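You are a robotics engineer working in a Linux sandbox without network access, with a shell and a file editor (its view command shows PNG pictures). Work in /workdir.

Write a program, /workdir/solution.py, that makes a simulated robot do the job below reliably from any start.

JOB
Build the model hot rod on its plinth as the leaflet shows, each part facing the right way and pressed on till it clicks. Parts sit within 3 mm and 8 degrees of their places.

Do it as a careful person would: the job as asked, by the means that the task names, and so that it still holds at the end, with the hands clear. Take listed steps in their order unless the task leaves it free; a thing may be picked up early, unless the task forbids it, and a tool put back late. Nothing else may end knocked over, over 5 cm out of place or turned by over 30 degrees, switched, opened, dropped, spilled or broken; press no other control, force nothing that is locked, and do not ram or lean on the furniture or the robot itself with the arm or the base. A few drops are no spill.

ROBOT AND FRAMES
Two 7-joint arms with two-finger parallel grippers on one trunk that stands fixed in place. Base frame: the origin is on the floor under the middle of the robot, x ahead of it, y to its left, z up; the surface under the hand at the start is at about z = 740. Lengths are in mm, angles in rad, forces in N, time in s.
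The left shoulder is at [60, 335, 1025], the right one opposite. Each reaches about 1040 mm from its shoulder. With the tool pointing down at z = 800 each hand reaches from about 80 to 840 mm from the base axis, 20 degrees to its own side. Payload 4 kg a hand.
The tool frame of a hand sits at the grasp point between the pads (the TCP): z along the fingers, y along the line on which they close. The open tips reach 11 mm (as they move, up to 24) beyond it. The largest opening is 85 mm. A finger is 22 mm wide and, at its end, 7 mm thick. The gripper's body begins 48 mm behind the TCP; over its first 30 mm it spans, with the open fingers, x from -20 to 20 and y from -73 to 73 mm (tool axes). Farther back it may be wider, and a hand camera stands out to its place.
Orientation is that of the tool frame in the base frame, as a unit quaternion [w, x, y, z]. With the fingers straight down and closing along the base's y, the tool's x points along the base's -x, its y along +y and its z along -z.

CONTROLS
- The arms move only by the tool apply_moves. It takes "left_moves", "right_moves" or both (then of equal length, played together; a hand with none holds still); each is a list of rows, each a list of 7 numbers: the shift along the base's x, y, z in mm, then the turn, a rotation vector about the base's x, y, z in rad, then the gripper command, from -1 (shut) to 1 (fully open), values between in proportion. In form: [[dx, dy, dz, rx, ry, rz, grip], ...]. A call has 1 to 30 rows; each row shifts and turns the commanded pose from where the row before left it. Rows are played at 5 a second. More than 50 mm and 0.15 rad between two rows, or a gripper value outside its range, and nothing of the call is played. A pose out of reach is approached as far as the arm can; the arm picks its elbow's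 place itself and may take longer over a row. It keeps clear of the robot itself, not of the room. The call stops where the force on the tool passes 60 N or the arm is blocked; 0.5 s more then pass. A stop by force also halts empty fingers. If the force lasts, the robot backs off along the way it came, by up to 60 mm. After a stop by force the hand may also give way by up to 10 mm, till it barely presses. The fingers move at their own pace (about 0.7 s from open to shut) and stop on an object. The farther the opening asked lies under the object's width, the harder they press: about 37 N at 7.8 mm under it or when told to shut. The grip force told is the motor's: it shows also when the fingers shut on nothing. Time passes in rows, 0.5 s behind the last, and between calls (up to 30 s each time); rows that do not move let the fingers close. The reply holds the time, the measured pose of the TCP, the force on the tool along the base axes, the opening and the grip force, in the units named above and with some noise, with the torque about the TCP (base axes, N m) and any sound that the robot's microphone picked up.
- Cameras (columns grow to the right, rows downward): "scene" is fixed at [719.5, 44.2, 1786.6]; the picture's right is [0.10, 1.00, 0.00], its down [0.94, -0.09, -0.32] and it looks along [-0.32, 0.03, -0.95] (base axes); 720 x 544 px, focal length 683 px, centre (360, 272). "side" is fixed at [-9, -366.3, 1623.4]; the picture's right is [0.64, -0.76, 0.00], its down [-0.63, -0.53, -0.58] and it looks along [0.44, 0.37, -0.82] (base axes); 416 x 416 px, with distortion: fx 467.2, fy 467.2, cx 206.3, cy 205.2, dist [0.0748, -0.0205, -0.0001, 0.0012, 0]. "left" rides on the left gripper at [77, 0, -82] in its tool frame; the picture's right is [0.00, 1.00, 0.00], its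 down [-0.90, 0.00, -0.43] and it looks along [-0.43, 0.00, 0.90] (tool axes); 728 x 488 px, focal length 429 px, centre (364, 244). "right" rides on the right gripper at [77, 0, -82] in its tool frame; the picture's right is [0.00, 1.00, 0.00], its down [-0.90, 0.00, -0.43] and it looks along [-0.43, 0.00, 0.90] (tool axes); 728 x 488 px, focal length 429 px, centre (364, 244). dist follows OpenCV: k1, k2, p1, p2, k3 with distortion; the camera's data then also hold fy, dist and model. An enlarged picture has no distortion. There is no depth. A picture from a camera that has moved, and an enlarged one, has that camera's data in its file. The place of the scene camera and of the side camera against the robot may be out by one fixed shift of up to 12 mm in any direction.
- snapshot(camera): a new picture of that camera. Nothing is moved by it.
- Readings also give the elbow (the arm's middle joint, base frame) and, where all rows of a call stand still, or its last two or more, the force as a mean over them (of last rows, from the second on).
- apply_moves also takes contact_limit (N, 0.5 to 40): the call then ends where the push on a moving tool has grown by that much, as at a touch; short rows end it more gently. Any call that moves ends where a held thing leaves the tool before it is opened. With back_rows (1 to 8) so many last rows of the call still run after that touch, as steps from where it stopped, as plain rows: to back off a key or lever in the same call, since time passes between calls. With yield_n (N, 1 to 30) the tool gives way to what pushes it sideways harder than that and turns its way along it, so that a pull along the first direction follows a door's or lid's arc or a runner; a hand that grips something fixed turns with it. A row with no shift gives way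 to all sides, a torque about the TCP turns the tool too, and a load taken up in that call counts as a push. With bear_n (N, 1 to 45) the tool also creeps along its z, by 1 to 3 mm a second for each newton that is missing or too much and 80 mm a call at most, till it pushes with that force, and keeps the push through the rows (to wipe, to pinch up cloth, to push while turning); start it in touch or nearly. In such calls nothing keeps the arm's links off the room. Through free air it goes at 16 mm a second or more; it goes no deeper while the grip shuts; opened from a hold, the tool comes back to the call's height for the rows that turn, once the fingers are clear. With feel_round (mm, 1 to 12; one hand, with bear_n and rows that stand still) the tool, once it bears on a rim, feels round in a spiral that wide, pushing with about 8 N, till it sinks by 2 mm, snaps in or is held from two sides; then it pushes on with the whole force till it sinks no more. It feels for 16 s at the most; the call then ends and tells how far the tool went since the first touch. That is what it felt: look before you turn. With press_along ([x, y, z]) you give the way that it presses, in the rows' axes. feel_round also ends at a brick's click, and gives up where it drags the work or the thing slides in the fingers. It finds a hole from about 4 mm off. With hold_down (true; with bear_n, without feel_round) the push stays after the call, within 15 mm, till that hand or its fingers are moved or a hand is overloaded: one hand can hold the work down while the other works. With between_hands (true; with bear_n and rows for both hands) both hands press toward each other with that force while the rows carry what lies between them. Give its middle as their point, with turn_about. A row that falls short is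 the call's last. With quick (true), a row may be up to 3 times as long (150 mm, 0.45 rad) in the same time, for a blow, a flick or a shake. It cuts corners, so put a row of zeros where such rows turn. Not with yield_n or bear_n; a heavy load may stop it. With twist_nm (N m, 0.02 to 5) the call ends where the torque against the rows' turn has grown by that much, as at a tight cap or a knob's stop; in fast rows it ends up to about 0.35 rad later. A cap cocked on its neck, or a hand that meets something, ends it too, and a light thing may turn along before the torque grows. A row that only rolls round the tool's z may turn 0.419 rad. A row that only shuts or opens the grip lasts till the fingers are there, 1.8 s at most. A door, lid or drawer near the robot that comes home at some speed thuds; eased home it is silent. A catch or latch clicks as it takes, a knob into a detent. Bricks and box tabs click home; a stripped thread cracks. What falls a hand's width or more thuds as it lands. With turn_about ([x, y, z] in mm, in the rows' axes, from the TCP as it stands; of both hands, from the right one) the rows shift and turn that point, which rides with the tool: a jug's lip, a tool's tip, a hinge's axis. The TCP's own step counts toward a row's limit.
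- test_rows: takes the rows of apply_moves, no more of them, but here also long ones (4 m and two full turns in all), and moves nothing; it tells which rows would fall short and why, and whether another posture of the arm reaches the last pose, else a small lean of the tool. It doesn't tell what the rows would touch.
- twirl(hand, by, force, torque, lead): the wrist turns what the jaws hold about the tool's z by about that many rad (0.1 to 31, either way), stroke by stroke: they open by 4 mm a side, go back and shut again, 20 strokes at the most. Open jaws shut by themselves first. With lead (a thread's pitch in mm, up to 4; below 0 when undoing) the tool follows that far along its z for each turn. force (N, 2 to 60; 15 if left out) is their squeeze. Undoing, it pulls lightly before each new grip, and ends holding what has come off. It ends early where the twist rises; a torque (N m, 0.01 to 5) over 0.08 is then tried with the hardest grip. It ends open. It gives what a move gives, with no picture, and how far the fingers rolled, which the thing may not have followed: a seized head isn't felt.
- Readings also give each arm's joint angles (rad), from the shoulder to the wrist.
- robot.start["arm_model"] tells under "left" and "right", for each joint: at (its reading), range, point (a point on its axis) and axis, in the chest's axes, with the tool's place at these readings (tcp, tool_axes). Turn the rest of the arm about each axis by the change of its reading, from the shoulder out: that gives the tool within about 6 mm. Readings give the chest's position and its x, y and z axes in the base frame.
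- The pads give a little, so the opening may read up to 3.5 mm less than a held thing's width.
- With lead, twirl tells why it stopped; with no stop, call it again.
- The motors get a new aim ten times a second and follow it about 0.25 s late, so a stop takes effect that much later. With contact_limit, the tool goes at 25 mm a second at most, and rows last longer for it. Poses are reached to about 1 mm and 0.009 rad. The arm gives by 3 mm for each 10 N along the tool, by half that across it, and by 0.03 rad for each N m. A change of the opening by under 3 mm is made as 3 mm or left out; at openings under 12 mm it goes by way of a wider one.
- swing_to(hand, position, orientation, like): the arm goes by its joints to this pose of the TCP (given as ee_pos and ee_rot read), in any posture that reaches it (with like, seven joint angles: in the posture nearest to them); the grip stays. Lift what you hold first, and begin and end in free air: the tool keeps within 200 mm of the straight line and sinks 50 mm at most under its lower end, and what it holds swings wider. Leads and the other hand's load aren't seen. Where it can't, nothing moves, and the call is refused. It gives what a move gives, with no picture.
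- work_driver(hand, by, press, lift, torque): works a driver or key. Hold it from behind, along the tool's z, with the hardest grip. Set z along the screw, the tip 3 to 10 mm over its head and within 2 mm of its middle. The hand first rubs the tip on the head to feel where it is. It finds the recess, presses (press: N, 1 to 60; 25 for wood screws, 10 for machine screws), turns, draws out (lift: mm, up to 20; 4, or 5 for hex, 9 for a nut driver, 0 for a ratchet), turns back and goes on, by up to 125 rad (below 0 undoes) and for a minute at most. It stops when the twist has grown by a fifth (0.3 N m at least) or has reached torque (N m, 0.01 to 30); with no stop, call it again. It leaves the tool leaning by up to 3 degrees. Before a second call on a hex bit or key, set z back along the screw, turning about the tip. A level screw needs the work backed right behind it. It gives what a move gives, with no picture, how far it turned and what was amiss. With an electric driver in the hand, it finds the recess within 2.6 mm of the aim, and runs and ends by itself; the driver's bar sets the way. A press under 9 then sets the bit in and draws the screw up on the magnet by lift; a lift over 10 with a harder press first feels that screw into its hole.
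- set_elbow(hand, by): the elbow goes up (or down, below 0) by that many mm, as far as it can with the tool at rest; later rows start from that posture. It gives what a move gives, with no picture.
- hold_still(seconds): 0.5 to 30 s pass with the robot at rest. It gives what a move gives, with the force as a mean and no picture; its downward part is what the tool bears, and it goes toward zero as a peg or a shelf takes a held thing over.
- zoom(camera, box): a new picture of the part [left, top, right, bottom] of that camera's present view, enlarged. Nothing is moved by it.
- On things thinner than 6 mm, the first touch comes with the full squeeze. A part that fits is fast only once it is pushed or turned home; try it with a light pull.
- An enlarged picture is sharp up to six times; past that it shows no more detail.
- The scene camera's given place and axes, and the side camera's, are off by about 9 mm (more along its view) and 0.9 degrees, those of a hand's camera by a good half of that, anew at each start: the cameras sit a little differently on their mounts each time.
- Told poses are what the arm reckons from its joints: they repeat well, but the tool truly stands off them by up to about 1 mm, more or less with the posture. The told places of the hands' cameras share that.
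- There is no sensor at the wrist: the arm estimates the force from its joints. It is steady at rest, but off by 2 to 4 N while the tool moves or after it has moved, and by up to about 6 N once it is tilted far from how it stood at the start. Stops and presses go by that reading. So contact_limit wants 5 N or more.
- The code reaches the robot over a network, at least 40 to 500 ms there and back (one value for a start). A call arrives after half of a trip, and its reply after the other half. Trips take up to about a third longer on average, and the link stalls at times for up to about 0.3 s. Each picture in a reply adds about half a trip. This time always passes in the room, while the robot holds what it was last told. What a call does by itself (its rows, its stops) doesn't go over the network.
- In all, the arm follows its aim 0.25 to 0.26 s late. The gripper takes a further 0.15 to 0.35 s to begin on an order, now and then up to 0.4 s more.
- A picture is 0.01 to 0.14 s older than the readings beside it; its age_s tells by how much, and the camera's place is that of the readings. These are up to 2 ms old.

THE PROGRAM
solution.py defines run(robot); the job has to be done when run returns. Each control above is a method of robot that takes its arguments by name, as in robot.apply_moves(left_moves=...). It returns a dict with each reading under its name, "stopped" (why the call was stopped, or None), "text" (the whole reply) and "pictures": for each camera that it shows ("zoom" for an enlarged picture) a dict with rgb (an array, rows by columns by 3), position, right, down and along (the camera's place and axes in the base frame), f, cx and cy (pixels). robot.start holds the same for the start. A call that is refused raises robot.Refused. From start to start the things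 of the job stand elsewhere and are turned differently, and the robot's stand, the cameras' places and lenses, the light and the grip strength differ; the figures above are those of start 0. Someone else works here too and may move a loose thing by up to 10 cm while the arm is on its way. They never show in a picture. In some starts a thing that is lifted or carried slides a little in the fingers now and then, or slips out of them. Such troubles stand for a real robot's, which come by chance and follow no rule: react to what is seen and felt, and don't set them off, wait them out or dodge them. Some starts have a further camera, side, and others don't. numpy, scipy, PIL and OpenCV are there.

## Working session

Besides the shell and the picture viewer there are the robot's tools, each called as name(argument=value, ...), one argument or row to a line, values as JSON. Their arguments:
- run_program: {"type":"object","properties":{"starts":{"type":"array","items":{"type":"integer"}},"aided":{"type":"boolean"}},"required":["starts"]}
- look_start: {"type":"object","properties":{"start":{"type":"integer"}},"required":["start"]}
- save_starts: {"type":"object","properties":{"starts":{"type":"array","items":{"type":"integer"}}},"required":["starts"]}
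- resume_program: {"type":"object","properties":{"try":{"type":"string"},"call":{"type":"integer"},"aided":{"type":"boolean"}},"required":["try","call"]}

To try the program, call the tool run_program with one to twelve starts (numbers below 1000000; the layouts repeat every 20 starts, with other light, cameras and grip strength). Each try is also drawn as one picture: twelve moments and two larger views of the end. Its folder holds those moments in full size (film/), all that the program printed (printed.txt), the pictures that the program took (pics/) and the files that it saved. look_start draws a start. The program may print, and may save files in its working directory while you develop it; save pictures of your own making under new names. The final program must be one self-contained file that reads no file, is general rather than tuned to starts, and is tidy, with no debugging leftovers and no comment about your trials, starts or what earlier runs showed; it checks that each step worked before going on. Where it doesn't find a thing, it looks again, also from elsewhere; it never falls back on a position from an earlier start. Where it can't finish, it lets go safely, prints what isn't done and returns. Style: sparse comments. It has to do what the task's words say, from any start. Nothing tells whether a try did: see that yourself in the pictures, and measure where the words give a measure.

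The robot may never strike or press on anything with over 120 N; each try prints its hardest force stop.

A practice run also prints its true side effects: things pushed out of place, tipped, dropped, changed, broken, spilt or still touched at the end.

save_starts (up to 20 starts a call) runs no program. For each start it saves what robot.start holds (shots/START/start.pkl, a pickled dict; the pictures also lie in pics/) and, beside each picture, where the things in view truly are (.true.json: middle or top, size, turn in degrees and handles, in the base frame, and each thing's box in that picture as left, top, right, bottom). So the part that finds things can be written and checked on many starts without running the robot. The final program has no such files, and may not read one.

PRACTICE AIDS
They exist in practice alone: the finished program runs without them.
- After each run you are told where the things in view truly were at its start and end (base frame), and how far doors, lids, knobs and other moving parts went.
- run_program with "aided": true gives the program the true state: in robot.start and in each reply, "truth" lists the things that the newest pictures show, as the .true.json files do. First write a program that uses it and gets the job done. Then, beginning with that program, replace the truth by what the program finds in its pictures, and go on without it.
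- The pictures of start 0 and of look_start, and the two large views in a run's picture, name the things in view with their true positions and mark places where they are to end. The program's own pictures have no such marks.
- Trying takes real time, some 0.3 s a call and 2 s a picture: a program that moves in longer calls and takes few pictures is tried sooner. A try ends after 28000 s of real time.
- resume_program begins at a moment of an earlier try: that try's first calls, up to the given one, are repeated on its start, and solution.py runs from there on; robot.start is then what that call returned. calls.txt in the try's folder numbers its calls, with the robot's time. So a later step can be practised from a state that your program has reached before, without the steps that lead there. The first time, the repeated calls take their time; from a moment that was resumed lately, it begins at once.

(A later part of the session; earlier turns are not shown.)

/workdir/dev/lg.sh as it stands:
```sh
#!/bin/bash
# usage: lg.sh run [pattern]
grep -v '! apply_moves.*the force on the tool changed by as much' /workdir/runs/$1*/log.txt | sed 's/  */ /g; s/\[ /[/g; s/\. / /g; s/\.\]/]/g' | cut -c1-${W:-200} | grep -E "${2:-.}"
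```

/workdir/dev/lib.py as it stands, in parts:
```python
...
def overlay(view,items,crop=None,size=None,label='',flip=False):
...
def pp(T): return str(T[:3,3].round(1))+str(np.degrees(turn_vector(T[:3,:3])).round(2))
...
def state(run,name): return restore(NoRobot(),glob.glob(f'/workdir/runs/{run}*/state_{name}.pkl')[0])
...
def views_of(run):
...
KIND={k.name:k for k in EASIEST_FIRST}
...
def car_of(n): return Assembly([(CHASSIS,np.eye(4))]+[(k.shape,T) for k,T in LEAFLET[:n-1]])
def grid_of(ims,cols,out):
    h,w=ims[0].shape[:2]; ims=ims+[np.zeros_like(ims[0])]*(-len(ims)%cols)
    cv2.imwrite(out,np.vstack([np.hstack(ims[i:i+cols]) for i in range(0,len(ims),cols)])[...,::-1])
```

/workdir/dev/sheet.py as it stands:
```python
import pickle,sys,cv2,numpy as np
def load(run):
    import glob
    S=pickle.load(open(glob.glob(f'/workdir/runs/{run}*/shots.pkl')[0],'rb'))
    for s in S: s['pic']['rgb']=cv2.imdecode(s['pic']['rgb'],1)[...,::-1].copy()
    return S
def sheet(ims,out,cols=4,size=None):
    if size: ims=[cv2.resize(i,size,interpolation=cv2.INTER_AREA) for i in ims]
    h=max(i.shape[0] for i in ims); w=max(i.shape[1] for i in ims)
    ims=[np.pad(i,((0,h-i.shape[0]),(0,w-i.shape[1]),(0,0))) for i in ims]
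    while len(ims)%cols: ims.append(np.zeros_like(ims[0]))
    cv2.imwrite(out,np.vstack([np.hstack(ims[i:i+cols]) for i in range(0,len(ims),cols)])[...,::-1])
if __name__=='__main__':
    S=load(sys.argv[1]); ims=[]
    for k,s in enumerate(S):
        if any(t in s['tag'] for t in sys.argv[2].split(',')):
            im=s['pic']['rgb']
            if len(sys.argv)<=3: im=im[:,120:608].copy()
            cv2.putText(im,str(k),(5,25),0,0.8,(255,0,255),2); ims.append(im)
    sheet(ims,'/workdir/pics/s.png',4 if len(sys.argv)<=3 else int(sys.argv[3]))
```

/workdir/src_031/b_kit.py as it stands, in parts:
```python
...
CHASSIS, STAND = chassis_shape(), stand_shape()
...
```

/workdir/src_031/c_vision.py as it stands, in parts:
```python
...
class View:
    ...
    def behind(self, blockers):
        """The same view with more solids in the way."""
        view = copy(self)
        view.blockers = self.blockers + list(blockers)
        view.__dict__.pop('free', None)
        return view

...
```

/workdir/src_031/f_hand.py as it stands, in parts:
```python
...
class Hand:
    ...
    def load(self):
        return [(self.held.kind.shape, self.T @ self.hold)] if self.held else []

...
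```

```bash
cd /workdir && cat src/i_survey.py src/g_search.py src/g_layout.py src/c_zcolour.py
```

```text
# ---------------------------------------------------------------- getting to know the table

def slanted(tilt, bearing):
    """The direction that leans from straight down by tilt toward the bearing."""
    return np.array([np.sin(tilt) * np.cos(bearing), np.sin(tilt) * np.sin(bearing), -np.cos(tilt)])


def overview(cell, by):
    views = []
    for hand in cell.hands.values():
        for x, y, direction in ((540, 60, (0.5, -0.2 * hand.side, -1)), (450, 310, (0.35, 0, -1))):
            if hand.go_view(np.array([x, 40 + y * hand.side, TABLE]) + by, direction, 480):
                views.append(hand.look())
    return views


def find_roughly(cell):
    """Looks for the plinth and the leaflet's stand behind it, from further places if need be."""
    views = [hand.look(settle=False) for hand in cell.hands.values()]
    for by in ((0, 0, 0), (-90, 0, 0), (60, 0, 30)):
        views += overview(cell, by)
        guesses = sweep(views, CHASSIS, (480, 40), (240, 330), np.arange(0, 360, 4), 4)
        support, plinth = best_of((rough_support(views, CHASSIS, T), T) for T in guesses)
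        guesses = sweep(views, STAND, plinth[:2, 3] + (190, 0), (130, 200), np.arange(-24, 25, 3), 4)
        stand_support, stand = best_of((rough_support(views, STAND, T), T) for T in guesses)
        note('rough', support, stand_support)
        if support > 0.42 and stand_support > 0.3:
            break
    if support < 0.38:
        raise Trouble('the plinth is not to be seen')
    cell.plinth, cell.stand = plinth, stand
    grid = table_grid(plinth[:2, 3], (120, 400), 10)
    for hand in cell.hands.values():
        hand.wood = np.median(np.vstack([on_grid(view, view.softened, grid, TABLE)[on_grid(view, view.free, grid, TABLE) > 0]
                                         for view in views if view.hand is hand]), axis=0)
    return views


def calibrate_cameras(cell, views):
    close, middle = [], apply(cell.plinth, (0, 0, 45))
    for hand in list(cell.hands.values())[::-1]:
        hand.other.park()
        for yaw, tilt, height in ((0, 0.15, 190), (1.4, 0, 105), (0, -0.2, 110), (-1.4, 0, 180)):
            axes = [turn(-tilt * Y) @ turn((yaw + a) * Z) @ DOWN for a in (0, 0.3, -0.3)]
            if hand.go_any([pose(middle - R @ (77 - 0.38 * (height + 82), 0, height), R) for R in axes]):
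                close.append(hand.look(middle, 110, tiles=2))
    plinth = best_of((rough_support(close, CHASSIS, T), T) for T in (cell.plinth, cell.plinth @ HALF_ROLL))[1]
    cell.plinth = calibrate(close + [v for v in views if share_shown(v, CHASSIS, plinth) > 0.7], plinth)[0]
    for view in views:
        view.T = view.told @ view.hand.correction
    cell.stand = best_fit(views, STAND, [cell.stand])[1]


def find_board(cell, views, shape, middle, half, degrees):
    views = [view.behind([(STAND, cell.stand), (CHASSIS, cell.plinth)] + cell.boards) for view in views]
    support, T = best_fit(views, shape, sweep(views, shape, middle, half, degrees, 3))
    note('board', support, T)
    return T if support > 0.2 else None


def look_over(hand, point, radius, distance, count=4):
    """Enlarged views of a patch of the table from several sides."""
    hand.other.park()
    views = []
    for tilt, bearing in ((0.5, 1.3), (0.5, 0), (0.5, -1.3), (0.1, np.pi), (0.45, 0.65), (0.45, -0.65), (0.2, 0)):
        if len(views) < count and hand.go_view(point, slanted(tilt, bearing * hand.side), distance):
            views.append(hand.look(point, radius, tiles=2 if radius > 100 else 1).behind(hand.load))
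    if not views:
        raise NoWay(f'the {hand.name} camera cannot get over {point.round()}')
    return views


def take_stock(cell, views, middle, half, wanted):
    """Checks the parts that should lie in a patch of the table, and searches it for those wanted that are missing."""
    for part in cell.parts:
        if part.T is not None and (abs(part.centre[:2] - middle) < half).all():
            shape, others = part.kind.shape, [view.behind(cell.fixtures() + cell.loose(part)) for view in views]
            if sum(share_shown(view, shape, part.T) for view in others) > 1.5:
                T = fit(others, shape, part.T)
                part.last_seen, part.T = part.centre, T if judge(others, shape, T)[1] > 0.22 else None
    held = [hand.held for hand in cell.hands.values()]
    for floors in [GROUND] + STOREYS * cell.reaches_into(middle, half):
        missing = [part for part in cell.parts if part.T is None and wanted(part) and part not in held
                   and (floors is GROUND or part.last_seen is not None)]
        for kind, T in search_patch(cell, views, [part.kind for part in missing], middle, half, floors):
            part = next(part for part in missing if part.kind is kind and part.T is None)
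            part.T, part.sure = T, False
            note('found', kind.name, T)


def survey(cell):
    wide = find_roughly(cell)
    calibrate_cameras(cell, wide)
    for hand in cell.hands.values():
        likely, degrees = cell.plinth[:2, 3] + (20, 290 * hand.side), np.arange(-9, 10, 3)
        mat = find_board(cell, wide, MAT, likely, (130, 150), degrees)
        middle = (likely if mat is None else mat[:2, 3]) + (-30, 0)
        views = look_over(hand, np.r_[middle, TABLE + 15], 230, 470)
        mat = cell.mats[hand.name] = find_board(cell, views + wide, MAT, middle + (30, 0), (90, 90), degrees)
        if mat is None:
            raise Trouble(f'the {hand.name} mat is not to be seen')
        cell.boards.append((MAT, mat))
        rack = find_board(cell, views + wide, RACK, mat[:2, 3] + (-175, 0), (60, 130), np.arange(-36, 37, 4))
        cell.boards += [] if rack is None else [(RACK, rack)]
        take_stock(cell, views, mat[:2, 3] + (-30, 0), (190, 180), lambda part: part.kind.side == hand.name)


def recognise(cell, views, part):
    """Takes the part's pose afresh from close pictures; tells whether it is there."""
    kind, lowest = part.kind, apply(part.T, part.kind.shape.corners)[:, 2].min()
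    floors = GROUND if lowest < TABLE + BOARD + 4 else np.maximum(lowest + np.array([-9, 0, 6]), TABLE)
    views = [view.behind(cell.standing_over(floors) + cell.loose(part)) for view in views]
    spots = [part.centre[:2], *likely_spots(views, kind, part.centre[:2], (27, 27), floors, 1)]
    found = sightings(cell, views, kind, spots, floors, [part.T]) or [(0, 0, part.T)]
    favour = 1.12 if part.sure else 1.03
    _, quality, T = max(found, key=lambda f: f[0] * (favour if kind.same(f[2], part.T, 8, 0.5) else 1))
    note('examine', kind.name, quality, gap(T, part.T, kind.shape.centre), [round(f[0]) for f in found[:5]], show=(views, kind.shape, T))
    part.last_seen, part.T = part.centre, T if quality > 0.3 else None
    return quality > 0.3


def look_closely(cell, hand, part):
    return recognise(cell, look_over(hand, part.centre, part.kind.shape.radius + 25, 250, count=2), part)


def search_for(cell, part):
    """Looks for a missing part where it was last, and then all over the table; tells whether it is found."""
    sides = sorted(cell.mats, key=lambda name: name != part.kind.side)
    mats = [cell.mats[name][:2, 3] + (-30, 0) for name in sides]
    patches = [] if part.last_seen is None else [(part.last_seen[:2], 130)]
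    patches += [(mats[0], 200), (cell.plinth[:2, 3] + (-40, 0), 200), (mats[1], 200)]
    patches += sorted(((xy, 150) for xy in table_grid(cell.plinth[:2, 3] + (40, 0), (130, 650), 260).reshape(-1, 2)),
                      key=lambda patch: np.linalg.norm(patch[0] - patches[0][0]))
    for middle, half in patches:
        hand = cell.hands['left' if middle[1] > cell.plinth[1, 3] else 'right']
        try:
            views = look_over(hand, np.r_[middle, TABLE + 15], half + 10, 170 + 1.5 * half)
            if cell.reaches_into(middle, half - 40) and not refit_car(cell, views):
                search_for_car(cell, hand)
            take_stock(cell, views, middle, (half, half), lambda other: other.last_seen is not None or other is part)
            if part.T is not None and look_closely(cell, hand, part):
                break
        except NoWay:
            part.T = None
    part.given_up = part.T is None
    return not part.given_up


def level(T):
    return pose((*T[:2, 3], TABLE), frame(Z, T[:3, 1]))


def refit_car(cell, views):
    """Takes the car's pose afresh from these pictures; tells whether they bear it out."""
    found = []
    for reaches in ((2, 1, 0.6), (5, 2.5, 1.2, 0.6), (14, 7, 3, 1.2, 0.6)):
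        stiffness = springs((reaches[0], reaches[0], 0.8), (0.004, 0.004, reaches[0] / 100))
        T = fit(views, cell.car, cell.plinth, reaches, stiffness, level(cell.plinth), starts=16)
        found.append((firm(*edge_support(views, cell.car, T)) - 0.03 * len(found), T))
        if found[-1][0] > 0.5:
            break
    support, T = best_of(found)
    note('car', support, [f[0] for f in found], apply(inverse(cell.plinth), T[:3, 3]), np.degrees(turn_vector(T[:3, :3] @ cell.plinth[:3, :3].T)), show=(views, cell.car, T))
    if support > 0.27:
        cell.plinth = T
    return support > 0.27


def search_for_car(cell, hand):
    views = look_over(hand, cell.plinth[:3, 3] + 30 * Z, 230, 470, count=3)
    views = [view.behind([(STAND_ZONE, cell.stand)]) for view in views]
    guesses = sweep(views, cell.car, cell.plinth[:2, 3], (130, 130), np.arange(0, 360, 4), 4)
    support, T = best_fit(views, cell.car, [cell.plinth] + guesses + [T @ HALF_ROLL for T in guesses])
    if support < 0.25:
        raise Trouble('the car is not to be seen')
    cell.plinth = T


# ---------------------------------------------------------------- finding the parts

SIGHTS = sphere_points(240)
BEARINGS = np.arange(8) * np.pi / 8
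GROUND = TABLE + np.array([0, BOARD])
STOREYS = [TABLE + np.array(heights) for heights in ((15.6, 27), (38, DECK, 58), (68, 79, 90, 100))]
LYING = springs((50, 50, 1.2), (0.018, 0.018, 5))


def upright_on(ups, count):
    """All turns, count for each, that bring these directions of a part upward."""
    spins = np.array([turn(a * Z) for a in np.arange(count) * 2 * np.pi / count])
    return (spins[None] @ np.array([frame(up, across(up)).T for up in ups])[:, None]).reshape(-1, 3, 3)


def resting_faces(shape):
    """The part's upward direction in each stable way of lying, and the angle at which it would topple."""
    inner = np.random.default_rng(0).uniform(shape.low, shape.high, (20000, 3))
    weight = inner[shape.distance(inner) < 0].mean(0)
    hull, found = ConvexHull(shape.corners), []
    sides = np.diff(shape.corners[hull.simplices], axis=1)
    for plane in hull.equations[np.argsort(-np.linalg.norm(np.cross(sides[:, 0], sides[:, 1]), axis=1))]:
        if all(plane[:3] @ up > -0.985 for up, _ in found):
            local = (shape.corners - weight) @ frame(plane[:3], across(plane[:3]))
            height = local[:, 2].max()
            margin = -ConvexHull(local[local[:, 2] > height - 0.15, :2], qhull_options='QJ').equations[:, 2].max()
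            if margin > 0.3:
                found.append((-plane[:3], np.arctan2(margin, height)))
    return found


def resting(shape, R):
    """The pose of a shape, so turned, that touches the floor under the origin."""
    return pose(-R @ shape.centre * [1, 1, 0] - Z * (shape.corners @ R[2]).min(), R)


def laid_down(kind, T, floors):
    """The stable pose on one of the floors that is nearest to T."""
    up = max((T[:3, :3] @ up for up, _ in kind.faces), key=lambda up: up[2])
    lying = resting(kind.shape, turn(unit(np.cross(up, Z)) * np.arccos(min(up[2], 1))) @ T[:3, :3])
    x, y, z = apply(T, kind.shape.centre) - apply(lying, kind.shape.centre)
    return shifted(lying, (x, y, min(floors, key=lambda floor: abs(floor - z))))


class Templates:
    """What a shape shows from each of many directions, as a fixed number of edge and surface points."""
    EDGES, SPOTS = 64, 24

    def __init__(self, shape):
        self.shape = shape
        edges, spots, self.weights = [], [], []
        for sight in SIGHTS:
            eye = shape.centre + 400 * sight
            k = shape.seen_edges(eye)
            lengths = np.cumsum(shape.lengths[k] * np.linalg.norm(np.cross(shape.tangents[k], sight), axis=1))
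            edges.append(k[np.searchsorted(lengths, (np.arange(self.EDGES) + 0.5) / self.EDGES * lengths[-1])])
            k, areas = shape.seen_spots(eye)
            areas = np.cumsum(areas)
            spots.append(k[np.searchsorted(areas, (np.arange(self.SPOTS) + 0.5) / self.SPOTS * areas[-1])])
            self.weights.append(np.r_[[lengths[-1] / self.EDGES] * self.EDGES,
                                      [COLOUR_WEIGHT * areas[-1] / self.SPOTS] * self.SPOTS])
        self.points = np.float32(np.hstack([shape.edge_points[edges], shape.spots[spots]]) - shape.centre)
        self.tangents, self.weights = np.float32(shape.tangents[edges]), np.float32(self.weights)
        self.paints, layers = np.unique(shape.spot_paints[spots].astype(str), return_inverse=True)
        self.layers = layers.reshape(len(SIGHTS), -1) + len(BEARINGS)

    def evidence(self, view, uv, pixels, reach):
        """Layers of the picture round uv, in cells: edges by their bearing, then the paints."""
        steps = (np.arange(4 * reach + 2) - 2 * reach - 0.5) * pixels / 2
        at = uv + np.stack(np.meshgrid(steps, steps), -1)
        level = int(np.clip(np.log2(pixels / 1.7), 0, 3))
        field = sample(view.edge_field(level), at / 2 ** level)
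        size = np.linalg.norm(field, axis=2, keepdims=True) + 1e-9
        agree = np.maximum(-field @ np.float32([np.cos(2 * BEARINGS), np.sin(2 * BEARINGS)]) / size, 0)
        edges = cv2.dilate(saturate(np.sqrt(size)) * agree ** 2, np.ones((3, 3)))
        edges -= 0.2 + 0.4 * cv2.blur(edges.mean(2), (7, 7))[..., None]
        colours = view.colours(at)
        layers = np.dstack([edges] + [paint_evidence(colours, paint) for paint in self.paints])
        layers *= sample(view.free, at)[..., None] / 255
        return layers.reshape(2 * reach + 1, 2, 2 * reach + 1, 2, -1).mean((1, 3)).transpose(2, 0, 1)

    def scores(self, view, place, turns, heights, moves, cell):
        """The evidence in one view for each turn of the shape, at each move from the place."""
        uv, depth = view.project(place)
        pixels = cell * view.f / depth
        to_cells = (view.project(place + np.eye(3))[0] - uv) / pixels
        sight = (unit(view.eye - place) @ turns @ SIGHTS.T).argmax(1)
        carry = np.float32(turns.transpose(0, 2, 1) @ to_cells)
        cells = np.rint(self.points[sight] @ carry + np.float32(heights[:, None, None] * to_cells[2])).astype(int)
        along = self.tangents[sight] @ carry
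        bearing = np.rint(np.arctan2(along[..., 1], along[..., 0]) / BEARINGS[1]).astype(int) % len(BEARINGS)
        shifts, which = np.unique(np.rint(moves @ to_cells).astype(int), axis=0, return_inverse=True)
        reach = abs(cells).max() + abs(shifts).max()
        width = 2 * reach + 1
        index = (np.hstack([bearing, self.layers[sight]]) * width + cells[..., 1] + reach) * width + cells[..., 0] + reach
        used = np.zeros((len(BEARINGS) + len(self.paints)) * width ** 2, bool)
        used[index] = True
        table = np.float32(self.evidence(view, uv, pixels, reach)).ravel()[np.flatnonzero(used)[:, None] + shifts @ [1, width]]
        rows = np.arange(len(turns) + 1) * index.shape[1]
        matrix = csr_matrix((self.weights[sight].ravel(), (np.cumsum(used) - 1)[index].ravel(), rows),
                            (len(turns), len(table)))
        return (matrix @ table)[:, which.ravel()]

    def search(self, views, xy, turns, floors, count):
        """The likeliest distinct poses near a spot of the table, each with its score."""
        shape = self.shape
        cell = shape.radius / 11
        corners = shape.outermost - shape.centre
        heights = -(turns[:, 2] @ corners.T).min(1) - 10
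        place = np.r_[xy, min(floors) + 10]
        moves = np.array([(i * cell, j * cell, floor - min(floors)) for i in range(-8, 9) for j in range(-8, 9)
                          for floor in floors if i * i + j * j <= 68])
        total = np.zeros((len(turns), len(moves)), np.float32)
        for view in views:
            total += self.scores(view, place, turns, heights, moves, cell) / len(views)
            keep = np.argsort(-total.max(1))[:max(len(turns) // 4, 400)]
            total, turns, heights = total[keep], turns[keep], heights[keep]
        found = []
        for scores, R, height in zip(total, turns, heights):
            if all(np.trace(T[:3, :3].T @ R) < 1 + 2 * np.cos(0.4) for _, T in found):
                found.append((scores.max(), pose(place + moves[scores.argmax()] + height * Z - R @ shape.centre, R)))
                if len(found) == count:
                    break
        return found


def judge(views, shape, T):
    """How much of the pictures a pose accounts for, and how well it does so (about 0.3 to 1 if right)."""
    (edges, length), (paints, area) = edge_support(views, shape, T), paint_support(views, shape, T)
    score = (edges - 0.2) * length + COLOUR_WEIGHT * paints * area
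    return score / len(views), score / (0.5 * length + 0.7 * COLOUR_WEIGHT * area + 40)


def likely_spots(views, kind, middle, half, floors, count):
    """Places in a patch of the table that have the part's paints."""
    grid, shape = table_grid(middle, half, 3.0), kind.shape
    paints, shares = np.unique(shape.spot_paints.astype(str), return_counts=True)
    total = seen = 0
    for view in views:
        uv = view.project(np.dstack([grid, np.full(grid.shape[:2], np.mean(floors) + 14)]))[0]
        colours, free = view.colours(uv), sample(view.free, uv) / 255
        total = total + free * np.max([np.minimum(3 * share / shares.sum(), 1) * paint_evidence(colours, paint).clip(0)
                                       for paint, share in zip(paints, shares)], 0)
        seen = seen + free
    response = cv2.GaussianBlur(total / (seen + 1), (0, 0), min(shape.radius / 8, 4))
    spots = []
    while len(spots) < count and response.max() > 0.02:
        spots.append(grid[np.unravel_index(response.argmax(), response.shape)])
        response[np.linalg.norm(grid - spots[-1], axis=2) < 0.8 * shape.radius] = 0
    return spots


def sightings(cell, views, kind, spots, floors, guesses=(), count=5):
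    """Fitted poses of a part at these spots, the best first, as (score, quality, pose)."""
    def likeliest(turns):
        rough = []
        for xy in spots:
            seeing = [view for view in views if view.shows(np.r_[xy, max(floors) + 12][None], 15)[0]] or views
            rough += kind.templates.search(seeing, xy, turns, floors, count)
        rough.sort(key=lambda pair: -pair[0])
        return kind.distinct([T for _, T in rough], 4, 0.3)[:count]

    fitted = [fit(views, kind.shape, T) for T in [*guesses, *likeliest(kind.turns)]]
    found = [(*judge(views, kind.shape, T), T) for T in fitted]
    pairs = [(T, laid_down(kind, T, floors)) for T in [*guesses, *fitted, *likeliest(kind.lying_turns)]]
    for lying in kind.distinct([lying for T, lying in pairs if gap(lying, T)[1] < 0.5], 1.0, 0.04):
        T = fit(views, kind.shape, lying, stiffness=LYING)
        score, quality = judge(views, kind.shape, T)
        found.append((1.12 * score, quality, T))
    return sorted((f for f in found if cell.has_room(kind.shape, f[2])), key=lambda f: -f[0])


def search_patch(cell, views, kinds, middle, half, floors):
    """Finds one part for each entry of kinds, as far as they show; gives (kind, pose) pairs."""
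    views = [view.behind(cell.standing_over(floors) + cell.loose()) for view in views]
    found, missing = [], sorted(kinds, key=EASIEST_FIRST.index)
    for count, least in ((3, 0.4), (5, 0.3), (8, 0.22)) if min(floors) == TABLE else ((4, 0.4),):
        for kind in list(missing):
            spots = likely_spots(views, kind, middle, half, floors, count)
            for _, quality, T in sightings(cell, views, kind, spots, floors)[:1]:
                if quality > least:
                    found.append((kind, T))
                    missing.remove(kind)
                    views = [view.behind([(kind.shape, T)]) for view in views]
    return found


# ---------------------------------------------------------------- finding the big things

def table_grid(middle, half, cell):
    spans = [m + np.arange(-h, h + cell, cell) for m, h in zip(middle, half)]
    return np.stack(np.meshgrid(*spans, indexing='ij'), -1)


def on_grid(view, image, grid, z):
    return sample(image, view.project(np.dstack([grid, np.full(grid.shape[:2], z)]))[0])


def level_edges(views, grid, z):
    """Edge directions (at the double angle) on which the pictures agree at this height."""
    total, count = 0, 0
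    for view in views:
        image = on_grid(view, view.softened, grid, z).astype(np.float32)
        valid = cv2.erode(on_grid(view, view.free, grid, z), np.ones((5, 5))) > 0
        gx, gy = (cv2.Scharr(image, -1, *d, scale=1 / 32) for d in ((0, 1), (1, 0)))
        field = np.dstack([(gx * gx - gy * gy).sum(2), 2 * (gx * gy).sum(2)])
        size = np.linalg.norm(field, axis=2) + 1e-6
        weight = saturate(0.4 * np.sqrt(size) / (image.mean(2) + 15)) * valid / size
        total, count = total + field * weight[..., None], count + valid
    return cv2.GaussianBlur(np.float32(total / (count[..., None] + 0.3)), (0, 0), 1.3)


def sweep(views, shape, middle, half, degrees, count, cell=3.0):
    """The likeliest upright poses of a big shape within a patch of the table, by its level edges."""
    k = shape.seen_edges(np.array([-900.0, 0, 3000]))
    k = k[abs(shape.tangents[k, 2]) < 0.1]
    heights = (shape.edge_points[k, 2] / 8).round() * 8
    reach = int(np.linalg.norm(shape.corners[:, :2], axis=1).max() / cell) + 2
    grid = table_grid(middle, np.add(half, reach * cell), cell)
    scores = 0
    for height in np.unique(heights):
        level = k[heights == height]
        if shape.lengths[level].sum() < 0.06 * shape.lengths[k].sum():
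            continue
        field, found = level_edges(views, grid, TABLE + shape.edge_points[level, 2].mean()), []
        for yaw in np.radians(degrees):
            R = turn(yaw * Z)
            cells = (shape.edge_points[level] @ R.T / cell).round().astype(int) + reach
            angle = 2 * np.arctan2(*(shape.tangents[level] @ R.T).T[1::-1])
            kernel = np.zeros((2 * reach + 1, 2 * reach + 1, 2), np.float32)
            weights = -np.c_[np.cos(angle), np.sin(angle)] * shape.lengths[level, None]
            np.add.at(kernel, (cells[:, 0], cells[:, 1]), weights)
            found.append(cv2.matchTemplate(field, kernel, cv2.TM_CCORR))
        scores = scores + np.array(found)
    poses = []
    for _ in range(count):
        a, i, j = np.unravel_index(scores.argmax(), scores.shape)
        poses.append(pose((*grid[i + reach, j + reach], TABLE), turn(np.radians(degrees[a]) * Z)))
        scores[max(a - 3, 0):a + 4, max(i - 8, 0):i + 9, max(j - 8, 0):j + 9] = -np.inf
    return poses


def springs(shifts, turns, R=np.eye(3)):
    """The stiffness for a fit in which a pose is trusted to so many mm and rad, in the axes R."""
    axes = np.kron(np.eye(2), R)
    return axes @ np.diag(10 / np.r_[shifts * np.ones(3), turns * np.ones(3)] ** 2) @ axes.T


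ON_TABLE = springs((50, 50, 0.6), (0.002, 0.002, 1))


def best_of(found):
    return max(found, key=lambda pair: pair[0])


def best_fit(views, shape, guesses):
    """The support and the pose of the guess that fits the pictures best."""
    fitted = [fit(views, shape, T, (8, 3, 1.5), ON_TABLE, starts=8) for T in guesses]
    return best_of((firm(*edge_support(views, shape, T)), T) for T in fitted)


def firm(support, length):
    return support * length / (length + 200)


def rough_fit(view, shape, T):
    """Where a shape is according to a camera that may still be out by a centimetre."""
    T = shifted(T, slide_onto(view, shape, T, 14))
    return fit([view], shape, T, (6, 3, 1.5), springs(6, (0.012, 0.012, 0.05)), starts=12, every=2)


def share_shown(view, shape, T):
    return view.shows(apply(T, shape.edge_points[::10])).mean()


def rough_support(views, shape, T):
    found = [edge_support([view], shape, rough_fit(view, shape, T))
             for view in views if share_shown(view, shape, T) > 0.3]
    return sum(s * length for s, length in found) / (sum(length for _, length in found) + 200)


def carried(arm):
    """The step of a point at the end of this arm, for a step at its root."""
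    return np.block([[np.eye(3), np.cross(arm, np.eye(3))], [np.zeros((3, 3)), np.eye(3)]])


def calibrate(views, T):
    """Finds how each hand's camera sits on its mount, and the plinth's pose, from views of the chassis."""
    hands = list({view.hand.name: view.hand for view in views}.values())
    for rough in (True, False, False):
        pivot, rows = apply(T, CHASSIS.centre), []
        for view in views:
            view.T = view.told @ view.hand.correction
            own = rough_fit(view, CHASSIS, T) if rough else fit([view], CHASSIS, T, (2, 0.8), springs(3, 0.008))
            seen = np.r_[apply(own, CHASSIS.centre) - pivot, turn_vector(own[:3, :3] @ T[:3, :3].T)]
            J = np.hstack([np.eye(6)] + [-carried(pivot - view.eye) @ np.kron(np.eye(2), view.T[:3, :3])
                                         * (hand is view.hand) for hand in hands])
            slip = carried(pivot - view.tool[:3, 3]) * np.repeat([0.5, 0.0012], 3)
            noise = np.linalg.inv(Matches([view], CHASSIS, own, 0.8).information() / 30 + springs(60, 0.2))
            rows.append((J, np.linalg.inv(noise + slip @ slip.T + np.diag([0, 0, 0, 1e-5, 1e-5, 0])), seen))
        prior = np.r_[0, 0, 10, 1e7, 1e7, 0, np.tile(np.repeat([0.05, 1e4], 3), len(hands))]
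        away = np.r_[0, 0, TABLE - T[2, 3], np.cross(T[:3, 2], Z), -np.ravel(
            [np.r_[hand.correction[:3, 3], turn_vector(hand.correction[:3, :3])] for hand in hands])]
        trust = np.ones(len(rows))
        for _ in range(6):
            H = np.diag(prior) + sum(t * J.T @ W @ J for t, (J, W, _) in zip(trust, rows))
            step = np.linalg.solve(H, prior * away + sum(t * J.T @ W @ seen for t, (J, W, seen) in zip(trust, rows)))
            trust = [1 / (1 + (seen - J @ step) @ W @ (seen - J @ step) / 12) for J, W, seen in rows]
        T = nudged(T, step[:6], pivot)
        for hand, own in zip(hands, step[6:].reshape(-1, 6)):
            hand.correction = hand.correction @ pose(own[:3], turn(own[3:]))
    return T, [seen - J @ step for J, W, seen in rows]


# Warmth, greenness and log brightness against the wood: mean, spread, and the cost of another colour.
PAINTS = {
    'wood': ((0, 0.005, -0.1), (0.025, 0.02, 0.6), 0),
    'steel': ((-0.135, -0.02, 0), (0.04, 0.025, 0.7), 0.1),
    'glass': ((-0.19, -0.01, 0), (0.06, 0.03, 0.6), 0.3),
    'black': ((-0.14, -0.025, -1.0), (0.06, 0.03, 0.4), 0.5),
    'grille': ((-0.12, -0.02, -0.5), (0.07, 0.03, 0.8), 0.6),
    'white': ((-0.125, -0.02, 0.3), (0.04, 0.02, 0.4), 0.5),
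    'cream': ((-0.06, 0.01, 0.35), (0.035, 0.015, 0.4), 0.15),
    'orange': ((0.22, -0.04, -0.2), (0.08, 0.025, 0.6), 0.5),
    'blue': ((-0.42, -0.09, -0.1), (0.12, 0.04, 0.7), 0.5),
    'brass': ((0.2, 0.07, -0.3), (0.08, 0.025, 0.8), 0.5),
    'yellow': ((0.25, 0.11, -0.1), (0.09, 0.035, 0.6), 0.5),
    'green': ((-0.13, 0.17, -0.5), (0.08, 0.06, 0.6), 0.5),
    'red': ((0.35, -0.18, -0.8), (0.15, 0.07, 0.8), 0.5)}
COLOUR_WEIGHT = 0.12


def tints(rgb, wood):
    q = (rgb + np.float32(4)) / np.float32(wood + 4)
    total = q.sum(-1)
    return np.stack([(q[..., 0] - q[..., 2]) / total, 1.5 * q[..., 1] / total - 0.5, np.log(total / 3)], -1)


def likeness(colours, paint):
    mean, spread, _ = PAINTS[paint]
    return np.exp(-0.5 * (((colours - np.float32(mean)) / np.float32(spread)) ** 2).sum(-1))


def paint_evidence(colours, paint):
    """From about 1 where the colours are those of the paint to below 0 where they are not."""
    if paint not in PAINTS:
        return np.zeros(colours.shape[:-1], np.float32)
    own, cost = likeness(colours, paint), PAINTS[paint][2]
    return (1 + cost) * own / (own + likeness(colours, 'wood') + 0.1) - cost


def paint_support(views, shape, T):
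    """Mean evidence for the paints of the shape's visible faces, and how many square mm of them show."""
    total = area = 0.0
    for view in views:
        k, areas = shape.seen_spots(apply(inverse(T), view.eye))
        points = apply(T, shape.spots[k])
        seen = view.shows(points)
        if seen.any():
            paints, areas = shape.spot_paints[k[seen]], areas[seen]
            colours = view.colours(view.project(points[seen])[0][None])[0]
            total += sum(areas[paints == p] @ paint_evidence(colours[paints == p], p) for p in set(paints))
            area += areas.sum()
    return total / max(area, 1.0), area
```

```bash
cd /workdir && cat > /tmp/t26.py <<'E'
exec(open('/workdir/dev/lib.py').read())
get,R,F=views_of('031_start39')
c=state('031_start39','m0'); print(pp(c.plinth),pp(c.stand),[ (h.name,h.wood,pp(h.correction)) for h in c.hands.values()])
ims=[]
for k in (2,3,14,15,16,17):
    v=get(k); im=overlay(v,[(CHASSIS,c.plinth),(STAND,c.stand)]+c.boards,label=str(k)+v.hand.name); ims.append(cv2.resize(im,(640,429),interpolation=cv2.INTER_AREA))
grid_of(ims,2,'pics/t.png')
E
python3 /tmp/t26.py
```

```text
[442.6   1.  739.9][ -0.   -0.  -21.6] [609.1  17.6 739. ][-0.06 -0.11  0.74] [('left', array([254., 239., 195.]), '[-0.7 -2.3 -2.8][-0.02 -0.03 -0.03]'), ('right', array([103.,  83.,  67.]), '[-0.5  0.8 -7.6][-0.42 -0.18  0.52]')]
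```

View /workdir/pics/t.png

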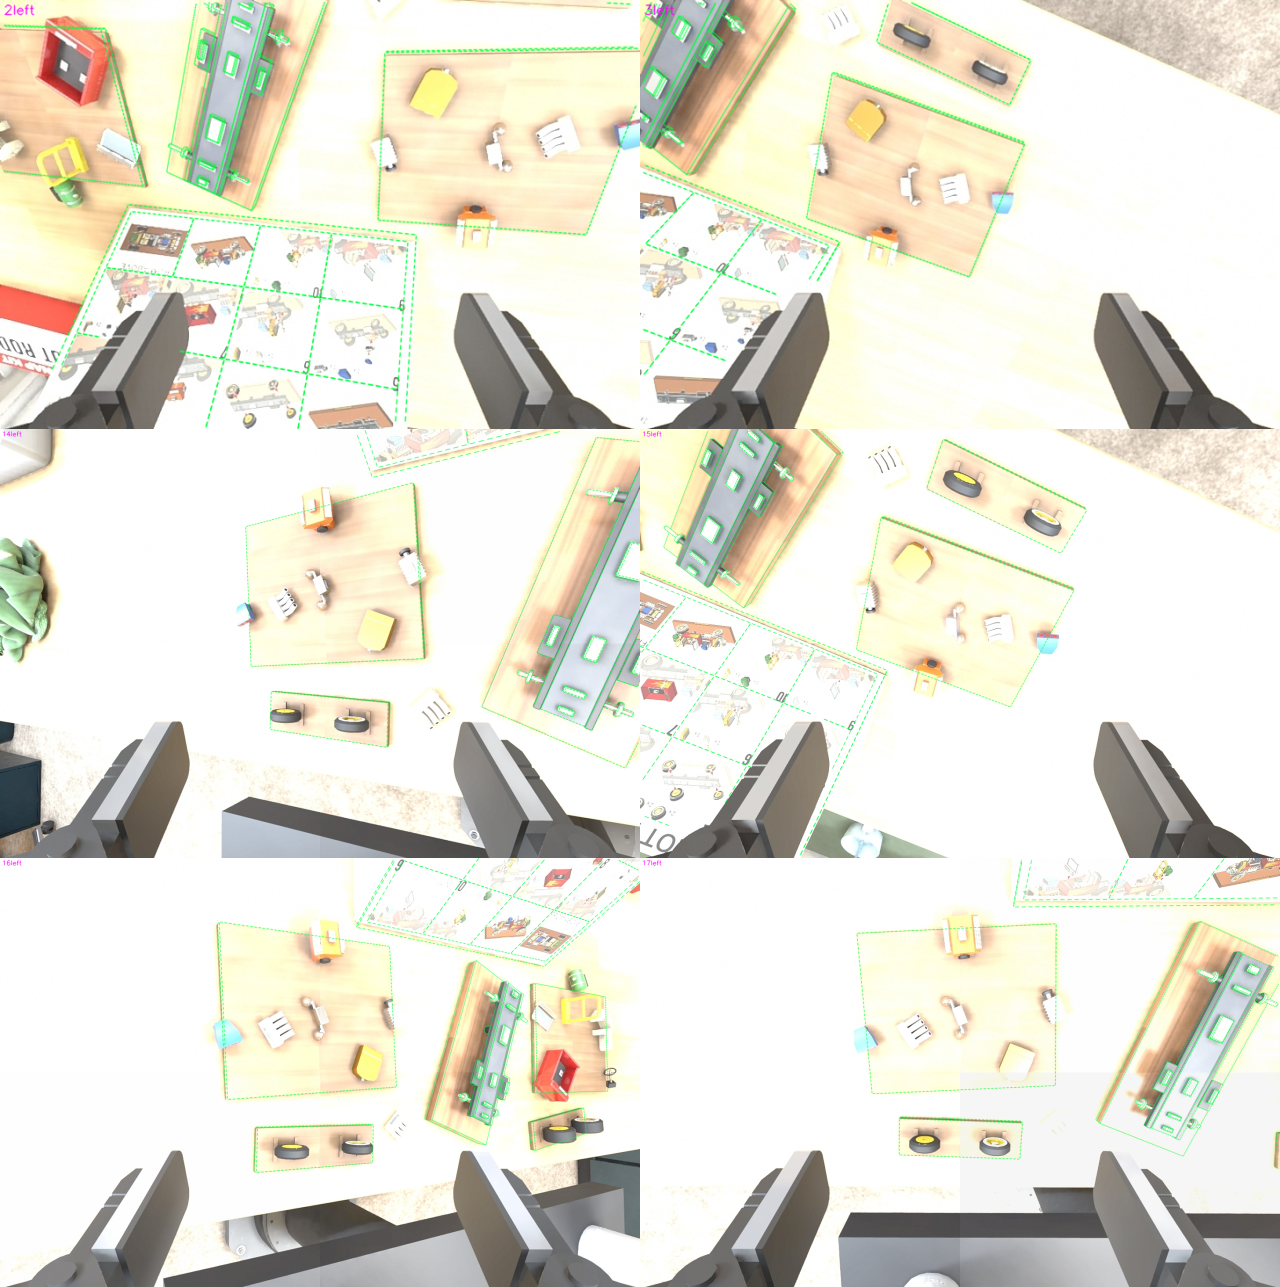

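save_starts(
  starts=[39,100,101,102,103,104,105,106,107,108,109,110,111,112,113,114,115,116,117,118],
)

```text
shots/39: start.pkl, pics/000_scene.true.json, pics/000_right.true.json, pics/000_left.true.json, pics/000_side.true.json
shots/100: start.pkl, pics/000_scene.true.json, pics/000_right.true.json, pics/000_left.true.json, pics/000_side.true.json
shots/101: start.pkl, pics/000_scene.true.json, pics/000_right.true.json, pics/000_left.true.json, pics/000_side.true.json
shots/102: start.pkl, pics/000_scene.true.json, pics/000_right.true.json, pics/000_left.true.json, pics/000_side.true.json
shots/103: start.pkl, pics/000_scene.true.json, pics/000_right.true.json, pics/000_left.true.json, pics/000_side.true.json
shots/104: start.pkl, pics/000_scene.true.json, pics/000_right.true.json, pics/000_left.true.json, pics/000_side.true.json
shots/105: start.pkl, pics/000_scene.true.json, pics/000_right.true.json, pics/000_left.true.json, pics/000_side.true.json
shots/106: start.pkl, pics/000_scene.true.json, pics/000_right.true.json, pics/000_left.true.json, pics/000_side.true.json
shots/107: start.pkl, pics/000_scene.true.json, pics/000_right.true.json, pics/000_left.true.json, pics/000_side.true.json
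shots/108: start.pkl, pics/000_scene.true.json, pics/000_right.true.json, pics/000_left.true.json, pics/000_side.true.json
shots/109: start.pkl, pics/000_scene.true.json, pics/000_right.true.json, pics/000_left.true.json, pics/000_side.true.json
shots/110: start.pkl, pics/000_scene.true.json, pics/000_right.true.json, pics/000_left.true.json, pics/000_side.true.json
shots/111: start.pkl, pics/000_scene.true.json, pics/000_right.true.json, pics/000_left.true.json, pics/000_side.true.json
shots/112: start.pkl, pics/000_scene.true.json, pics/000_right.true.json, pics/000_left.true.json, pics/000_side.true.json
shots/113: start.pkl, pics/000_scene.true.json, pics/000_right.true.json, pics/000_left.true.json, pics/000_side.true.json
shots/114: start.pkl, pics/000_scene.true.json, pics/000_right.true.json, pics/000_left.true.json, pics/000_side.true.json
shots/115: start.pkl, pics/000_scene.true.json, pics/000_right.true.json, pics/000_left.true.json, pics/000_side.true.json
shots/116: start.pkl, pics/000_scene.true.json, pics/000_right.true.json, pics/000_left.true.json, pics/000_side.true.json
shots/117: start.pkl, pics/000_scene.true.json, pics/000_right.true.json, pics/000_left.true.json, pics/000_side.true.json
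shots/118: start.pkl, pics/000_scene.true.json, pics/000_right.true.json, pics/000_left.true.json, pics/000_side.true.json
```

save_starts(
  starts=[119,120,121,122,123,124,125,126,127,128,129,130,131,132,133,134,135,136,137,138],
)

```text
shots/119: start.pkl, pics/000_scene.true.json, pics/000_right.true.json, pics/000_left.true.json, pics/000_side.true.json
shots/120: start.pkl, pics/000_scene.true.json, pics/000_right.true.json, pics/000_left.true.json, pics/000_side.true.json
shots/121: start.pkl, pics/000_scene.true.json, pics/000_right.true.json, pics/000_left.true.json, pics/000_side.true.json
shots/122: start.pkl, pics/000_scene.true.json, pics/000_right.true.json, pics/000_left.true.json, pics/000_side.true.json
shots/123: start.pkl, pics/000_scene.true.json, pics/000_right.true.json, pics/000_left.true.json, pics/000_side.true.json
shots/124: start.pkl, pics/000_scene.true.json, pics/000_right.true.json, pics/000_left.true.json, pics/000_side.true.json
shots/125: start.pkl, pics/000_scene.true.json, pics/000_right.true.json, pics/000_left.true.json, pics/000_side.true.json
shots/126: start.pkl, pics/000_scene.true.json, pics/000_right.true.json, pics/000_left.true.json, pics/000_side.true.json
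shots/127: start.pkl, pics/000_scene.true.json, pics/000_right.true.json, pics/000_left.true.json, pics/000_side.true.json
shots/128: start.pkl, pics/000_scene.true.json, pics/000_right.true.json, pics/000_left.true.json, pics/000_side.true.json
shots/129: start.pkl, pics/000_scene.true.json, pics/000_right.true.json, pics/000_left.true.json, pics/000_side.true.json
shots/130: start.pkl, pics/000_scene.true.json, pics/000_right.true.json, pics/000_left.true.json, pics/000_side.true.json
shots/131: start.pkl, pics/000_scene.true.json, pics/000_right.true.json, pics/000_left.true.json, pics/000_side.true.json
shots/132: start.pkl, pics/000_scene.true.json, pics/000_right.true.json, pics/000_left.true.json, pics/000_side.true.json
shots/133: start.pkl, pics/000_scene.true.json, pics/000_right.true.json, pics/000_left.true.json, pics/000_side.true.json
shots/134: start.pkl, pics/000_scene.true.json, pics/000_right.true.json, pics/000_left.true.json, pics/000_side.true.json
shots/135: start.pkl, pics/000_scene.true.json, pics/000_right.true.json, pics/000_left.true.json, pics/000_side.true.json
shots/136: start.pkl, pics/000_scene.true.json, pics/000_right.true.json, pics/000_left.true.json, pics/000_side.true.json
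shots/137: start.pkl, pics/000_scene.true.json, pics/000_right.true.json, pics/000_left.true.json, pics/000_side.true.json
shots/138: start.pkl, pics/000_scene.true.json, pics/000_right.true.json, pics/000_left.true.json, pics/000_side.true.json
```

```bash
cd /workdir && cat > /tmp/t27.py <<'E'
import pickle,glob,numpy as np,cv2,os
rows=[];ims=[]
for s in sorted(int(os.path.basename(d)) for d in glob.glob('shots/*')):
    P=pickle.load(open(f'shots/{s}/start.pkl','rb'))['pictures']; r=f'{s}:'
    for h in ('left','right'):
        im=P[h]['rgb']; r+=' %d/%.0f%%'%(np.median(im.mean(2)),100*(im.max(2)>=253).mean())
        if s>=39:
            t=cv2.resize(im,(128,86),interpolation=cv2.INTER_AREA); cv2.putText(t,f'{s}{h[0]}',(2,10),0,0.35,(255,0,255),1); ims.append(t)
    rows.append(r)
print(' | '.join(rows))
ims+=[np.zeros_like(ims[0])]*(-len(ims)%10)
cv2.imwrite('pics/t.png',np.vstack([np.hstack(ims[i:i+10]) for i in range(0,len(ims),10)])[...,::-1])
print(P['left'].keys())
E
python3 /tmp/t27.py
```

```text
0: 134/0% 113/0% | 1: 129/0% 122/0% | 2: 123/1% 127/0% | 3: 109/0% 119/0% | 4: 111/0% 127/1% | 5: 102/0% 118/0% | 6: 116/0% 78/0% | 7: 128/0% 120/0% | 8: 144/0% 113/0% | 9: 106/0% 95/0% | 10: 116/0% 94/0% | 11: 116/0% 92/0% | 12: 111/0% 123/0% | 13: 146/1% 126/0% | 14: 123/0% 119/1% | 15: 124/3% 125/8% | 16: 145/0% 136/0% | 17: 110/0% 140/0% | 18: 131/2% 106/0% | 19: 91/0% 117/3% | 39: 245/75% 89/0% | 100: 105/0% 106/0% | 101: 107/0% 105/0% | 102: 152/4% 145/0% | 103: 145/2% 121/0% | 104: 111/3% 100/0% | 105: 126/0% 145/5% | 106: 107/0% 78/0% | 107: 144/4% 134/0% | 108: 130/0% 116/0% | 109: 101/0% 94/0% | 110: 125/0% 94/0% | 111: 125/1% 106/0% | 112: 101/0% 112/0% | 113: 96/0% 100/0% | 114: 107/0% 89/0% | 115: 132/0% 142/0% | 116: 112/0% 117/0% | 117: 150/0% 139/0%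 | 118: 113/1% 105/0% | 119: 120/0% 103/1% | 120: 107/0% 109/0% | 121: 98/0% 90/0% | 122: 156/2% 104/0% | 123: 118/0% 139/0% | 124: 155/1% 122/0% | 125: 119/1% 106/0% | 126: 110/0% 109/1% | 127: 121/0% 110/0% | 128: 108/0% 108/0% | 129: 98/0% 94/0% | 130: 122/0% 110/0% | 131: 106/0% 97/0% | 132: 97/0% 117/0% | 133: 85/0% 94/0% | 134: 121/0% 89/0% | 135: 93/0% 114/1% | 136: 134/0% 149/2% | 137: 106/0% 112/0% | 138: 123/0% 126/1%
dict_keys(['position', 'right', 'down', 'along', 'f', 'cx', 'cy', 'age_s', 'rgb'])
```

View /workdir/pics/t.png

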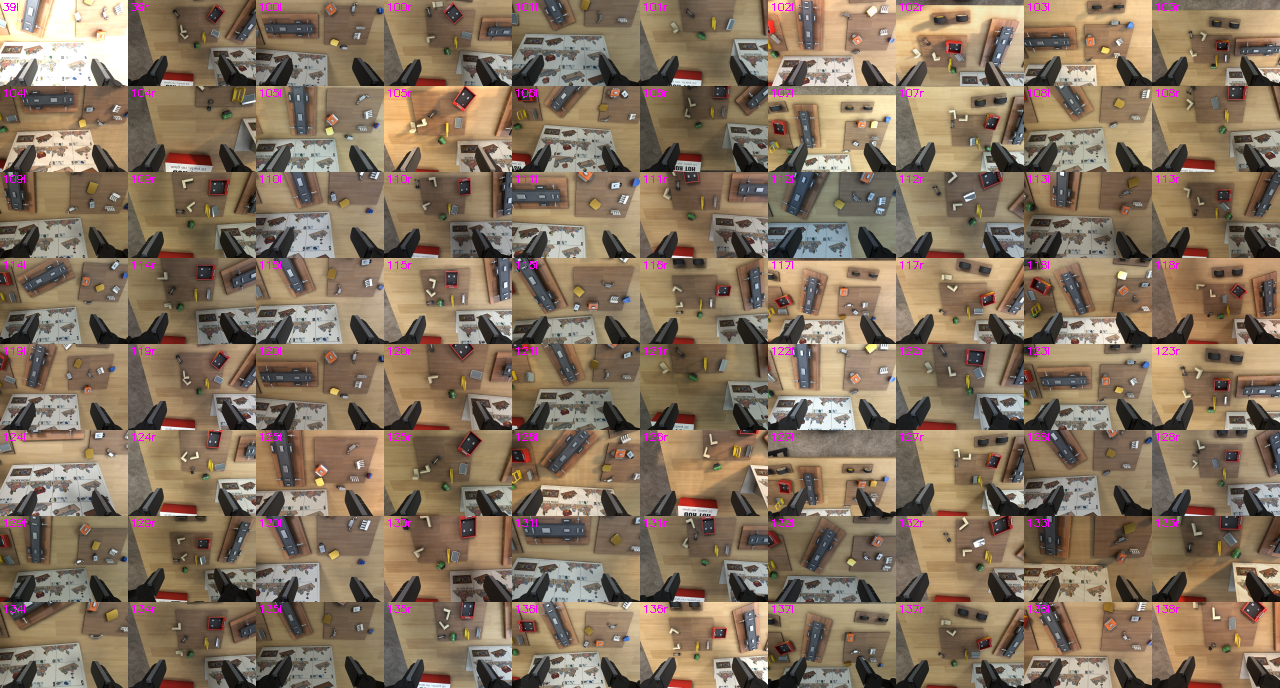

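```bash
cd /workdir && cat > /tmp/t29.py <<'E'
exec(open('/workdir/dev/lib.py').read())
run=sys.argv[1]+'/'; get,R,F=views_of(run); ims=[]
want=[int(a) for a in sys.argv[2:]]
for tag,vs,kn,T,line in F:
    if vs[0] in want and tag=='hold':
        v=get(vs[0]); P=[f[3] for f in F if f[0]=='car' and f[1][0]==vs[0]]; P=P[0] if P else v.rec['plinth']
        ims.append(overlay(v,[(KIND[kn].shape,T)],label=str(vs[0])))
        ims.append(overlay(v.behind([(KIND[kn].shape,T)]),[(car_of(v.rec['built']),P)],label=str(vs[0])))
grid_of([cv2.resize(i,(640,429)) for i in ims],2,'pics/t.png')
E
python3 /tmp/t29.py 031_start37 116 126; dev/lg.sh 031_start37 ' off |MOUNTED' | awk '/MOUNTED/{print prev; print $5,$6} {prev=$0}' | cut -d' ' -f5-14 | paste - - | cut -c1-120
```

```text
off [0 0] [0 0 0] [0.08 -0.18 0.24] [1.1	
off [0 0] [0 0 0] [0.28 -0.07 0.94] [0.6	
off [0 0] [0 0 0] [0.55 0.63 0.55] [-1.1	
off [0 0] [0 0 0] [0.2 -0.16 0.45] [-2.1	
off [0 0] [0 0 0] [0.47 0.29 -0.28] [1.4	
off [-2.8 0 ] [0 0 0] [0.27 0.88 0.37]	
off [0 1.4] [-1.5 0 0.01] [0.14 -0.36 0.48] [0.5	
off [0 0] [-1.5 0.84 0.02] [-0 -0.71 0.47] [-1.4	
off [1.4 0 ] [-1.5 0.84 0.02] [-0 0.13 0.04]	
off [0 0] [-0.66 0.84 0.02] [-0.01 -0.01 -0.02] [2	
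off [-1.4 0 ] [-0.66 0.84 0.02] [-0.26 -0.36 -0.74]	
off [0 0] [0 0 0] [0.1 0.34 -0.39] [0.6	
off [-1.4 0 ] [0 0 0] [-0.26 -0.65 1.79]	
off [0 0] [-0.84 -0 -0 ] [0.64 0.69 -0.12]	
off [0 0] [-0.84 -0 -0 ] [0.58 -0.24 -0.22]	
off [0 0] [-0.84 -0 -0 ] [0.04 0.77 -0.76]	
off [0 0] [-0.84 -0 -0 ] [0.52 0.48 0.26]	
off [0 0] [-0.84 -0 -0 ] [-0.14 0.51 0.38]	Traceback (most recent call last):
  File "/tmp/t29.py", line 9, in <module>
    grid_of([cv2.resize(i,(640,429)) for i in ims],2,'pics/t.png')
    ~~~~~~~^^^^^^^^^^^^^^^^^^^^^^^^^^^^^^^^^^^^^^^^^^^^^^^^^^^^^^^
  File "<string>", line 106, in grid_of
IndexError: list index out of range
```

View /workdir/pics/t.png

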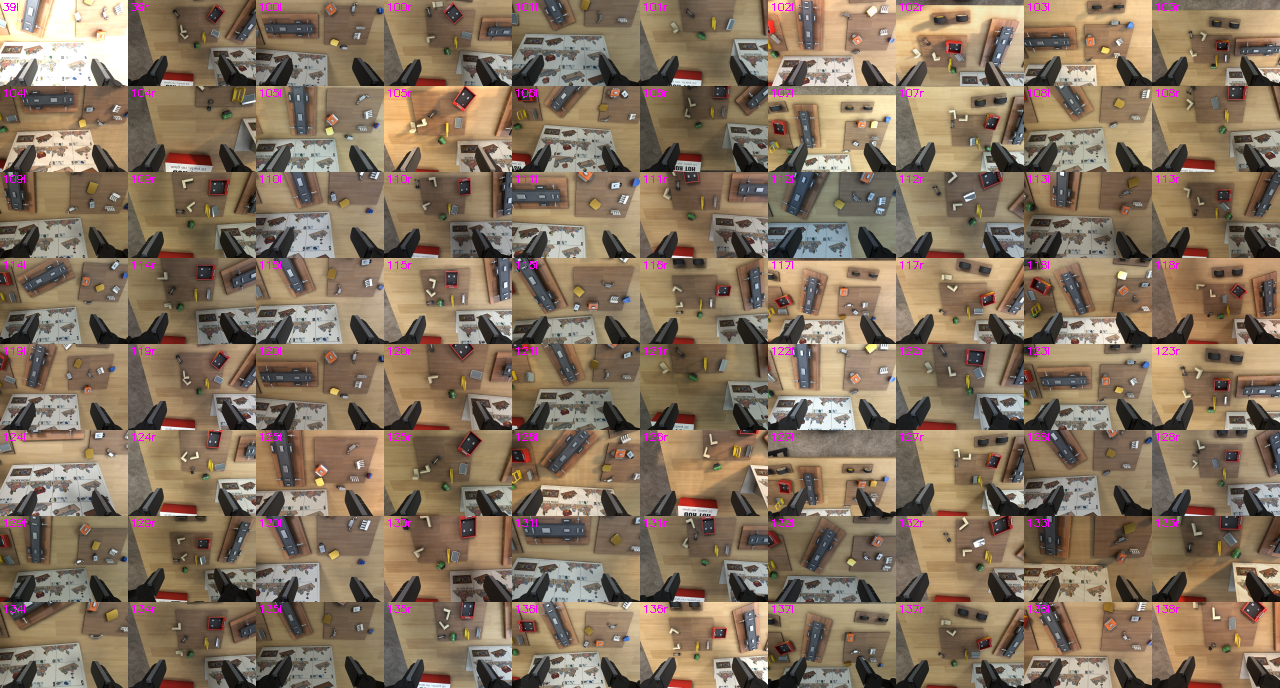

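```bash
cd /workdir && python3 /tmp/t29.py 031_start37 115 125
```

```text
(no output)
```

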